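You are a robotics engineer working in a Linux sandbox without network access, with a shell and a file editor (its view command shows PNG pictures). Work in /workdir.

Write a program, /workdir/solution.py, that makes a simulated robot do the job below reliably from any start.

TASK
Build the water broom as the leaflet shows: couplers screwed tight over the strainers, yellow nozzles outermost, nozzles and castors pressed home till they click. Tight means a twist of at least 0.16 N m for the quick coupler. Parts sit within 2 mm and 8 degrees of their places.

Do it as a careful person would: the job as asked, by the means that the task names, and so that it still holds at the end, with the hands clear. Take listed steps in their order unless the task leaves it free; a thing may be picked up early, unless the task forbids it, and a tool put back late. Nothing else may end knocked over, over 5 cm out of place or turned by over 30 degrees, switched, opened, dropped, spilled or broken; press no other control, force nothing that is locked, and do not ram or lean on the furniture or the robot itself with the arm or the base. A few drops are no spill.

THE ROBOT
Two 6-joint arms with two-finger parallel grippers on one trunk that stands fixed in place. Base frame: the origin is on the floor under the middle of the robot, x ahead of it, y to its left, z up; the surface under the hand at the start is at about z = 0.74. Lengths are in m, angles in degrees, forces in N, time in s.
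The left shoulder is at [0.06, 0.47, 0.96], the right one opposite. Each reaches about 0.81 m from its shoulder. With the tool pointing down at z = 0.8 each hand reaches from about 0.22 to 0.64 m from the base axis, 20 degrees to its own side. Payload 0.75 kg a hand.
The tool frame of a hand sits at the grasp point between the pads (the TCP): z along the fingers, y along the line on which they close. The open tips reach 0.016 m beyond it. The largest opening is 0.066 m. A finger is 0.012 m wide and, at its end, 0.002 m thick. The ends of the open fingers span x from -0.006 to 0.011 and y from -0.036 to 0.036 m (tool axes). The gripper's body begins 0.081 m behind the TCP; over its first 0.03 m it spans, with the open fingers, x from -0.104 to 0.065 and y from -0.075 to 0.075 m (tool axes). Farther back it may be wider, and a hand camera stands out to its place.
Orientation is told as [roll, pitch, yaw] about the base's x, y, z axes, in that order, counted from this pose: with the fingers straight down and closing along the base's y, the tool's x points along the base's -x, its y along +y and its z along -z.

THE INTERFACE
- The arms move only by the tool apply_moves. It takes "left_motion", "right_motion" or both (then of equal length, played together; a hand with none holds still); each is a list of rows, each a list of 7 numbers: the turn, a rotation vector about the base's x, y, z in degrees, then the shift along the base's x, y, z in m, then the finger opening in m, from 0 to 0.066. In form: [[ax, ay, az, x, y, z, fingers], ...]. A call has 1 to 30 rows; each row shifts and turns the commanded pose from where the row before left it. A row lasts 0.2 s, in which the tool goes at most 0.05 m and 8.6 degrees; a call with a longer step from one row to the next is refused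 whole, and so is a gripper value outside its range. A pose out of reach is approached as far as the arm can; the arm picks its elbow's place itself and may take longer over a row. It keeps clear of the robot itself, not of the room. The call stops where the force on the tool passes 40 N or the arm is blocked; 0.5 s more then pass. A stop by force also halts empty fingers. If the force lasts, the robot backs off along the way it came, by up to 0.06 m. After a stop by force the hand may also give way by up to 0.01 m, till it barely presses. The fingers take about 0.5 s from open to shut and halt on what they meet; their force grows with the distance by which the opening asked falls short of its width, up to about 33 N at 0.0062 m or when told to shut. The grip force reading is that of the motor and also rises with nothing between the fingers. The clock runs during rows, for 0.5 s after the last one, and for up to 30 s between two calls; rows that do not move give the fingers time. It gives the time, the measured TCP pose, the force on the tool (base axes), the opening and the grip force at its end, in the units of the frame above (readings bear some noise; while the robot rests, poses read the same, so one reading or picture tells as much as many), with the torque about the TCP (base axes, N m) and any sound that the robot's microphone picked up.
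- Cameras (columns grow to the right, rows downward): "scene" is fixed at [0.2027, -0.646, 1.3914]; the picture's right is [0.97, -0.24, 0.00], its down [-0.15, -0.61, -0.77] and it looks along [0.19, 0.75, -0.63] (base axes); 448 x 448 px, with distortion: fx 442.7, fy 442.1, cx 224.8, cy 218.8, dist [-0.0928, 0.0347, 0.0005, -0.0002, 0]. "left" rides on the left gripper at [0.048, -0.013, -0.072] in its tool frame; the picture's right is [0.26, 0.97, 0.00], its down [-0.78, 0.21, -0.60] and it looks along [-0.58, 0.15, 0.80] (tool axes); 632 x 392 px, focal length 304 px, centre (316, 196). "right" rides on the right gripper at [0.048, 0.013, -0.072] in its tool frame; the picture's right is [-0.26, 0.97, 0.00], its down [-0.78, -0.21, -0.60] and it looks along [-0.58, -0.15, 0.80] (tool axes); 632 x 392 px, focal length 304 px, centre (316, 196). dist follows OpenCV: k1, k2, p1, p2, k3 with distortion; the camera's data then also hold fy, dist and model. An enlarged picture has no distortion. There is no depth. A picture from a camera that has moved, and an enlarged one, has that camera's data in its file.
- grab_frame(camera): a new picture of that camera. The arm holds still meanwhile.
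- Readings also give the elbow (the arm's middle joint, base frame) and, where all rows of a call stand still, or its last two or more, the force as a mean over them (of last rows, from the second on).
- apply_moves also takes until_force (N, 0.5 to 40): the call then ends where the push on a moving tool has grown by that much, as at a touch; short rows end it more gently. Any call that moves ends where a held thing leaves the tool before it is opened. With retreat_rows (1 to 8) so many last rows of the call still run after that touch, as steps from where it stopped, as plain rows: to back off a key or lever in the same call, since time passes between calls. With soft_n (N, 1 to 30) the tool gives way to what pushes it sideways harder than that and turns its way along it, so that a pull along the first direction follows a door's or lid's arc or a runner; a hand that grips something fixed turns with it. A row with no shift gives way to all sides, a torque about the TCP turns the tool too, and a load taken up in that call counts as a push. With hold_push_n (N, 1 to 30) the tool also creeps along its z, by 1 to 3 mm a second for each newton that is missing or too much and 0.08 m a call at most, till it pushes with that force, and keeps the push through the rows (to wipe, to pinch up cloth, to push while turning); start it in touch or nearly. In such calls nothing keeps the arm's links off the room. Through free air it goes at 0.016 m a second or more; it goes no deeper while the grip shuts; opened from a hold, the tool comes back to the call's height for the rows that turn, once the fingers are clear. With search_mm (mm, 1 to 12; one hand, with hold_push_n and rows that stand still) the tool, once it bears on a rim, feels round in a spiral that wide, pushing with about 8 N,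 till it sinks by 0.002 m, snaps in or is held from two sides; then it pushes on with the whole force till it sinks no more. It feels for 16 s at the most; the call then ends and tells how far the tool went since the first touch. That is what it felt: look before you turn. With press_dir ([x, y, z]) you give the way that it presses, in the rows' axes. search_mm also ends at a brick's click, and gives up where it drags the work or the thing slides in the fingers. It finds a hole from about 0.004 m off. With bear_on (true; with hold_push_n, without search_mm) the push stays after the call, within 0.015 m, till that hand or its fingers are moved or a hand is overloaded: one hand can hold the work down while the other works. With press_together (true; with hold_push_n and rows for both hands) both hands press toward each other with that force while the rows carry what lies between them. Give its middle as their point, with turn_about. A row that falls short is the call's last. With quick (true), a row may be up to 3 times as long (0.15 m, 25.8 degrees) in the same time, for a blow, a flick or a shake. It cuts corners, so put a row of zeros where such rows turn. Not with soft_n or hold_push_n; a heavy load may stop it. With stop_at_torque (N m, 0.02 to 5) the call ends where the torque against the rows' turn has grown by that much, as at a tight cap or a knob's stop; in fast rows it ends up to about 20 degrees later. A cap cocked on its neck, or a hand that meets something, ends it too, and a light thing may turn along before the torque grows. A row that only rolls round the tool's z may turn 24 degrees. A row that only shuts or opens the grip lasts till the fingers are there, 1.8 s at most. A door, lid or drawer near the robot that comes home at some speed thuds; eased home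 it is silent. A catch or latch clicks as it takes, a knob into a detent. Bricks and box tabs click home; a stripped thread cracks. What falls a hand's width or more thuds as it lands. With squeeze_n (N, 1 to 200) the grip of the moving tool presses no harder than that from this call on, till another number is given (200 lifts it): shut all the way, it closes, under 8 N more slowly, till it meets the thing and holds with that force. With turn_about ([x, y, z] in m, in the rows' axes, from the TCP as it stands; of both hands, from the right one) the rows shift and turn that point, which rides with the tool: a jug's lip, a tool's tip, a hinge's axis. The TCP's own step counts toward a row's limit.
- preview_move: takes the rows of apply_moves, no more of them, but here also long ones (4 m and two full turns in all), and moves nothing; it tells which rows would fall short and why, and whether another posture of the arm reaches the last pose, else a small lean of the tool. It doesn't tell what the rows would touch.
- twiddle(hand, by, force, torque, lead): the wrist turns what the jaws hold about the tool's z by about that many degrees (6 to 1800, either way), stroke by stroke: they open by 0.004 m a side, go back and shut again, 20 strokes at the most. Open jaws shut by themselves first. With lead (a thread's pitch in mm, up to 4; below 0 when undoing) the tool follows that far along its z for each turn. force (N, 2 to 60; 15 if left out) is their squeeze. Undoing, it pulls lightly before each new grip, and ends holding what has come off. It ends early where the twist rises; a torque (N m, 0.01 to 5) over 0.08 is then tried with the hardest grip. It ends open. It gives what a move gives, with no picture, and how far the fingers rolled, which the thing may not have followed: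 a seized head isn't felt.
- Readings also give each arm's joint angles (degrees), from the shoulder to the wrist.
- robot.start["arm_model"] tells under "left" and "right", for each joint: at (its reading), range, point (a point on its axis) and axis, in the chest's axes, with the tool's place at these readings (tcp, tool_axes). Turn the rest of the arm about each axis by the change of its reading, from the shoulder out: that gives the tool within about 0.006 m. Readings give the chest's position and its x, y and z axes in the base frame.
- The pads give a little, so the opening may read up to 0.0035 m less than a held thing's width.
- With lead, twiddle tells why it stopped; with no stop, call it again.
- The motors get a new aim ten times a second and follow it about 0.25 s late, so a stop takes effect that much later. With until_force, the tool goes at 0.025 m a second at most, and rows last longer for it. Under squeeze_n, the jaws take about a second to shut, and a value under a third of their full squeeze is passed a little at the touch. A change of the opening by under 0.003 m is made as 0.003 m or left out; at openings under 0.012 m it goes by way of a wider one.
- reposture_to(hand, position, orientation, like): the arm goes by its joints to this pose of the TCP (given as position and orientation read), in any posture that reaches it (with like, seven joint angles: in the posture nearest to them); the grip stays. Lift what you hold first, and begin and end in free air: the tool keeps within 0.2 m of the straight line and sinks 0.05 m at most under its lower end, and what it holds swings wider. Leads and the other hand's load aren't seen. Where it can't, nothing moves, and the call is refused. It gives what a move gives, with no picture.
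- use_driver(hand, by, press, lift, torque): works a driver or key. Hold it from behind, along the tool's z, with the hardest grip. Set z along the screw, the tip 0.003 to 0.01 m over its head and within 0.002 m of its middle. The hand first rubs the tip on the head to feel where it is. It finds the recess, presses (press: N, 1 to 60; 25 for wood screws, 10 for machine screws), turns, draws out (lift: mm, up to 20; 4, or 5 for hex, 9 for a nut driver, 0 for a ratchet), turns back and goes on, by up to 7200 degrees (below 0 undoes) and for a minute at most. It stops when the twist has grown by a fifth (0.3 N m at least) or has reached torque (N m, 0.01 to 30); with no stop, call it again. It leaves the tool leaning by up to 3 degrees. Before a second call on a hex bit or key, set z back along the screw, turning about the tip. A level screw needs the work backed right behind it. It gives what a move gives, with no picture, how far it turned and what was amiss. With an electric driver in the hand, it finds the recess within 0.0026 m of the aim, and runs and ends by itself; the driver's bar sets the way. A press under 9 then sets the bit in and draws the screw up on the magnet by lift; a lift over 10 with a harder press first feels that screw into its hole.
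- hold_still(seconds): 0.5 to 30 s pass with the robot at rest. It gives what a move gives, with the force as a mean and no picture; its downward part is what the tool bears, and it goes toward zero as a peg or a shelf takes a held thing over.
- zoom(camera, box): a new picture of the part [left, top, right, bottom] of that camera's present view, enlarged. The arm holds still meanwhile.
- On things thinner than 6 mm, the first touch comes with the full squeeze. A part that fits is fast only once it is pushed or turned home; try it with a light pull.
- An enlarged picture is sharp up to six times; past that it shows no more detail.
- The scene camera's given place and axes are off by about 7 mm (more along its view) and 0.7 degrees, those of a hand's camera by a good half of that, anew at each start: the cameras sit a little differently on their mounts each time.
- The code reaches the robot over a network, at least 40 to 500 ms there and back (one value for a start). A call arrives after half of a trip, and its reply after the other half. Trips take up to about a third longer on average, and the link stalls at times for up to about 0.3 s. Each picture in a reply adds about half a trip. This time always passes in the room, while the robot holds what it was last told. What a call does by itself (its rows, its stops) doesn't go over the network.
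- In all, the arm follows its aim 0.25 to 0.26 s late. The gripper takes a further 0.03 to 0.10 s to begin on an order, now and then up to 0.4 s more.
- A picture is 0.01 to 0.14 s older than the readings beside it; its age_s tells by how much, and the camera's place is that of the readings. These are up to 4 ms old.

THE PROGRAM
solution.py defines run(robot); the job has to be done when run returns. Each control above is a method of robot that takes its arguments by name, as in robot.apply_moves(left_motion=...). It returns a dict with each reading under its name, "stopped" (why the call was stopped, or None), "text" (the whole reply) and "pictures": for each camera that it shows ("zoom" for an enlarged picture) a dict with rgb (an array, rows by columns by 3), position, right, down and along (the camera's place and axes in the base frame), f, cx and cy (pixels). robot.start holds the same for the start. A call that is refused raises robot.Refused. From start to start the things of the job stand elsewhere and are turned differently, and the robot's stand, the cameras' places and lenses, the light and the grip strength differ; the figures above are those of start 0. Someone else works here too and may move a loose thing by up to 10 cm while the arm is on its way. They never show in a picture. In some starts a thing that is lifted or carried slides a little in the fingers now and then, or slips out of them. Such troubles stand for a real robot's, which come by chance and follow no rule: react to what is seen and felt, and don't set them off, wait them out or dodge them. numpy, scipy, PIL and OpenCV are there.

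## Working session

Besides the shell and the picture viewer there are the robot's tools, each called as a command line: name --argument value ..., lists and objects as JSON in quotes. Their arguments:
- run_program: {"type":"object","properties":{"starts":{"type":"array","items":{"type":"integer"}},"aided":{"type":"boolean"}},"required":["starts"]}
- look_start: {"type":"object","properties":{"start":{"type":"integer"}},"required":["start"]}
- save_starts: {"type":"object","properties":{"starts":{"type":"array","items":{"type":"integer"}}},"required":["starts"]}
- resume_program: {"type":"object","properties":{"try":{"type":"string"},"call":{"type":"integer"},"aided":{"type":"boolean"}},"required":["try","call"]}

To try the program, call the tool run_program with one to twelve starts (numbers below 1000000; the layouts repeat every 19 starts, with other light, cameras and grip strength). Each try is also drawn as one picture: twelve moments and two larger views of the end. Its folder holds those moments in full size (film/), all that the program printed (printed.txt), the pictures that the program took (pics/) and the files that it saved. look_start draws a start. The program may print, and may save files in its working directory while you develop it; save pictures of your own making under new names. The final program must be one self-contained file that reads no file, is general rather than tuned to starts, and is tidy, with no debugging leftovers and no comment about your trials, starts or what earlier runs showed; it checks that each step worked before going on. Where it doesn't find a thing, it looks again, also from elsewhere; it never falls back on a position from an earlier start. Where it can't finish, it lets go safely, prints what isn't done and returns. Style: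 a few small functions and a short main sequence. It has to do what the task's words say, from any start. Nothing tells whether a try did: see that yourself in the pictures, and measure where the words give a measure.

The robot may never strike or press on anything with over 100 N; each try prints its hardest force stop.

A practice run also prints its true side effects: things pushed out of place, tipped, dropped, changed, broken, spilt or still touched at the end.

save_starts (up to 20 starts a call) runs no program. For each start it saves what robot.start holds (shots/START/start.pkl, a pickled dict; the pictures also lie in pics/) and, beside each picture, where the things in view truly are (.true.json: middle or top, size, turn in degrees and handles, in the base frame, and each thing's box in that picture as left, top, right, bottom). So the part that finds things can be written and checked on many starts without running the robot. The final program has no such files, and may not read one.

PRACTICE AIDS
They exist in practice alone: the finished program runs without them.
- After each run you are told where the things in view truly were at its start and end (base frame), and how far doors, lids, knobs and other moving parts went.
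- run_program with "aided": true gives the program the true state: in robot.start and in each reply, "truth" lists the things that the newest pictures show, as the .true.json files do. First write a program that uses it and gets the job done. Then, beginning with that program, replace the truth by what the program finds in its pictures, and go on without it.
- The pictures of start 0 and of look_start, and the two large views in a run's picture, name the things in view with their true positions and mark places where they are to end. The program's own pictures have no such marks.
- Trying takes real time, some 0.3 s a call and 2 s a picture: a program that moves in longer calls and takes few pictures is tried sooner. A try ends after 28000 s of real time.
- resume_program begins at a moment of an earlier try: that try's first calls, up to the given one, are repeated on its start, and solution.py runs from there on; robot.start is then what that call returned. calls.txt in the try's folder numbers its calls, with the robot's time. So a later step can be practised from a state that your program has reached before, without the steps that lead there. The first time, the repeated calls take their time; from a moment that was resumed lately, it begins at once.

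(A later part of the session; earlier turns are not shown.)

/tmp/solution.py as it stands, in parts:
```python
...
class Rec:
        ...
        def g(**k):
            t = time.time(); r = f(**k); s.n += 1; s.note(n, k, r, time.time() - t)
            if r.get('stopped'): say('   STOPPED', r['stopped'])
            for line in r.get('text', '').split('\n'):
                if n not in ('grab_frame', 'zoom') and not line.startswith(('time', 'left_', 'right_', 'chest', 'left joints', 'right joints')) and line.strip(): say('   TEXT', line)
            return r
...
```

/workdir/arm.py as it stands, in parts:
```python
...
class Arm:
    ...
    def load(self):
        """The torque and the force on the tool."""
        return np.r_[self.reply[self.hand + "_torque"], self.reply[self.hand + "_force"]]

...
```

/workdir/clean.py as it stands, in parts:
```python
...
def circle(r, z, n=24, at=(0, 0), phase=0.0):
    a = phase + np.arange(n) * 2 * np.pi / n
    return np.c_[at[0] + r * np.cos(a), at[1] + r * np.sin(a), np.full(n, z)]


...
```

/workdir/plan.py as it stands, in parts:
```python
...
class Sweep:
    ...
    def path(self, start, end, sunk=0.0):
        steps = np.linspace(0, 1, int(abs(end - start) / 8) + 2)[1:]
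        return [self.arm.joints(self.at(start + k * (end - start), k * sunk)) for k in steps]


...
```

View /workdir/runs/045_start118/film.png

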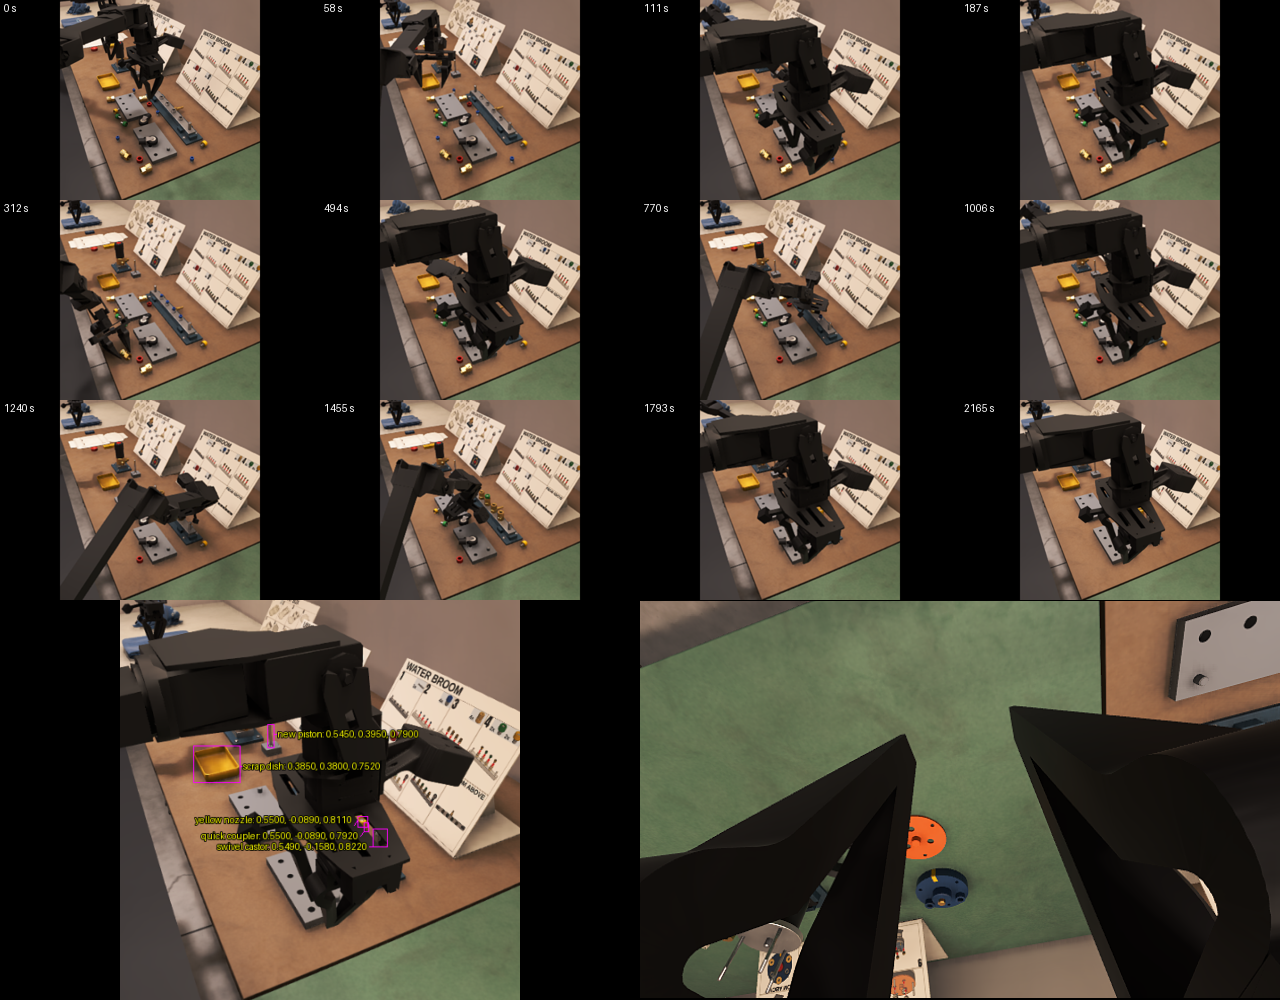

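```bash
cd /workdir && cat > t56.py <<'E'
import glob,os,sys,cv2,numpy as np
rows=[]
for s in sys.argv[1:]:
    fs=[f for f in glob.glob(f'runs/045_start{s}/pics/*.png') if 'zoom' not in f and 'scene' not in f]
    fs.sort(key=lambda f:int(os.path.basename(f).split('_')[0]))
    pick=[[f for f in fs if h in f][-1] for h in('left','right')]
    ims=[]
    for f in pick:
        im=cv2.imread(f); cv2.putText(im,f'{s} {os.path.basename(f)} (last {os.path.basename(fs[-1])})',(5,20),0,0.6,(0,255,255),2); ims.append(im)
    rows.append(np.hstack(ims))
cv2.imwrite('v/end045.png',np.vstack(rows))
E
python3 t56.py 109 118 122 132
```

```text
(no output)
```

View /workdir/v/end045.png

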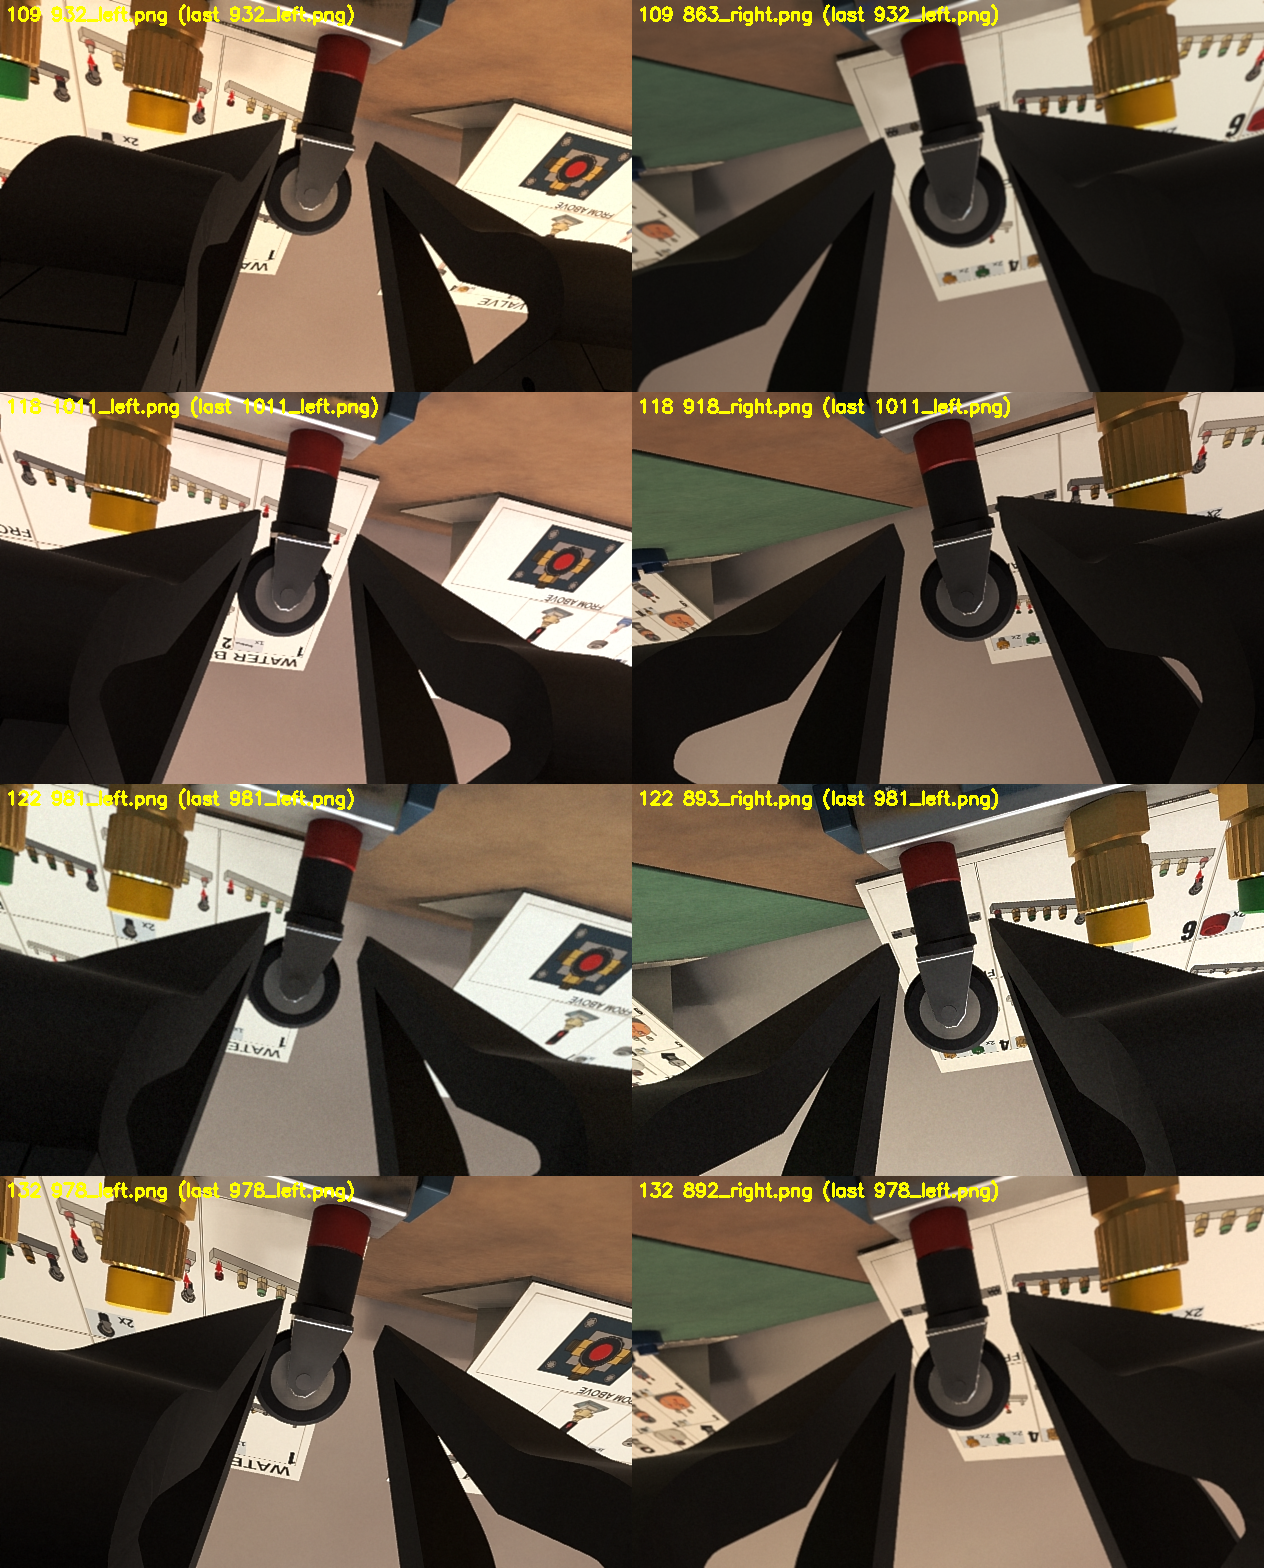

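```bash
cd /workdir && cat > t57.py <<'E'
import glob,os,sys,cv2,json,numpy as np
want={109:[-0.034],118:[-0.034,0.022],132:[-0.033]}
ims=[]
for s,ys in want.items():
    fs=[f for f in glob.glob(f'runs/045_start{s}/pics/*.png') if 'zoom' not in f and 'scene' not in f]
    num=lambda f:int(os.path.basename(f).split('_')[0]); fs.sort(key=num); last=num(fs[-1])
    for y in ys:
        c=[]
        for f in fs:
            if num(f)<last-260: continue
            j=json.load(open(f[:-3]+'json')); j=j.get('camera',j) if isinstance(j.get('camera'),dict) else j
            d=np.array([0.55,y,0.815])-j['position']; p=np.array([j['right'],j['down'],j['along']])@d
            if p[2]<0.03: continue
            u,v=j['cx']+j['f']*p[0]/p[2],j['cy']+j['f']*p[1]/p[2]
            if -10<u<640 and -10<v<400:
                im=cv2.imread(f).astype(int); g=((im[...,1]>1.8*im[...,2]+10)&(im[...,1]>1.15*im[...,0]))
                r=int(0.03*j['f']/p[2]); a=g[max(int(v)-r,0):int(v)+r,max(int(u)-r,0):int(u)+r].sum()
                c.append((a,f,u,v))
        c.sort(reverse=True)
        for a,f,u,v in c[:2]:
            im=cv2.imread(f); cv2.circle(im,(int(u),int(v)),4,(255,0,255),1); im=im[::-1,::-1].copy()
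            cv2.putText(im,f'{s} y={y} {os.path.basename(f)} of {last}',(5,20),0,0.6,(0,255,255),2); ims.append(im)
        ims+=[np.zeros((392,632,3),np.uint8)]*(2-len(c[:2]))
cv2.imwrite('v/end045b.png',np.vstack([np.hstack(ims[i:i+2]) for i in range(0,len(ims),2)]))
E
python3 t57.py
```

```text
(no output)
```

View /workdir/v/end045b.png

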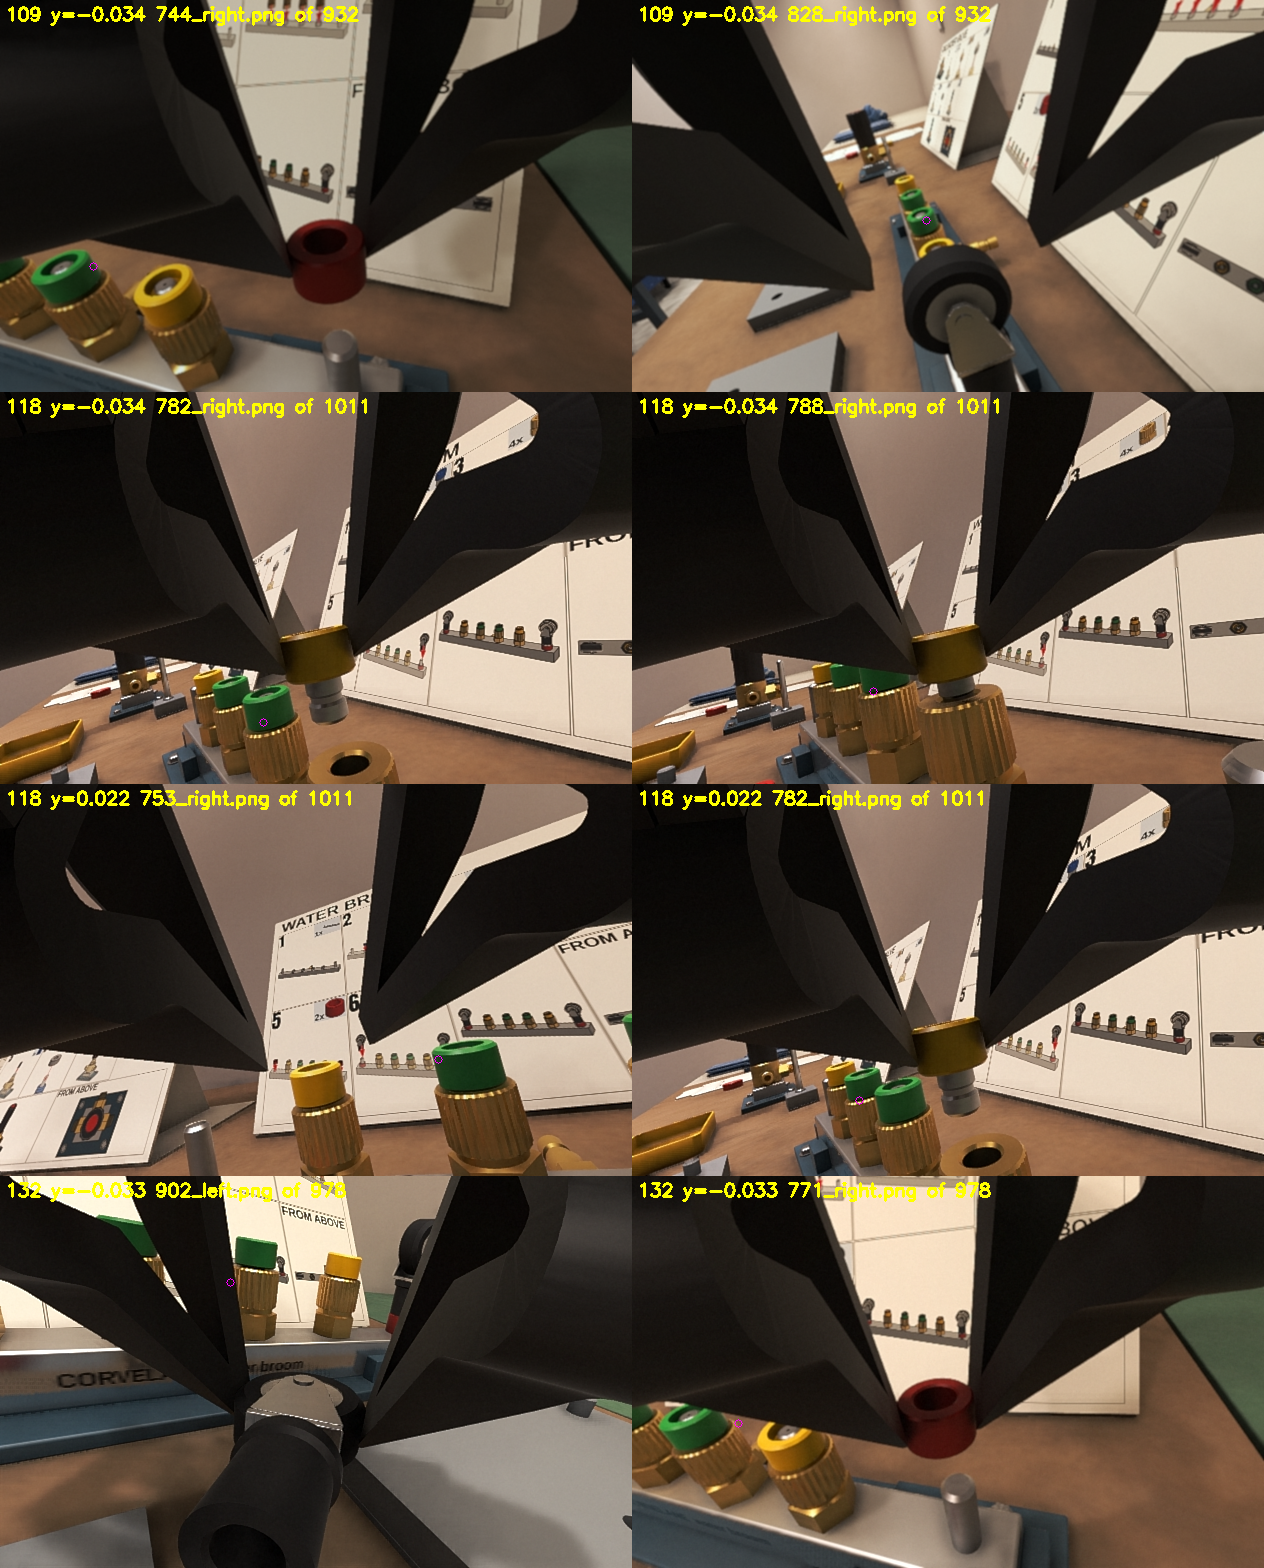

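```bash
cd /workdir && cmp solution.py runs/045_start118/solution.py && echo same && grep -nE "open\(|pickle|truth|say\(|imwrite|^import|^from" solution.py; grep -n "print(" solution.py; cat runs/045_start*/printed.txt | sed 's/the \(green \|yellow \)\?[a-z]* \(is\|slipped\|lies\)/the PART \2/' | sort | uniq -c
```

```text
same
7:import collections
8:import functools
9:import itertools
10:import re
12:import cv2
13:import numpy as np
14:from scipy.spatial import ConvexHull
15:from scipy.spatial.transform import Rotation
1757:                print(f"Trying again: {mishap}.")
1841:                print(f"Trying again: {mishap}.")
1851:                    print(why)
1882:        print("The water broom is built.")
1885:        print(f"Stopped: {why}. Not done, by place along the bar: {left}.")
     12 The water broom is built.
      7 Trying again: the PART is no longer where it was.
      2 Trying again: the PART lies otherwise than it was seen.
      3 Trying again: the PART slipped out of the fingers.
      1 Trying again: the fingers did not get hold of the coupler.
      1 Trying again: the right hand did not get to its place.
```

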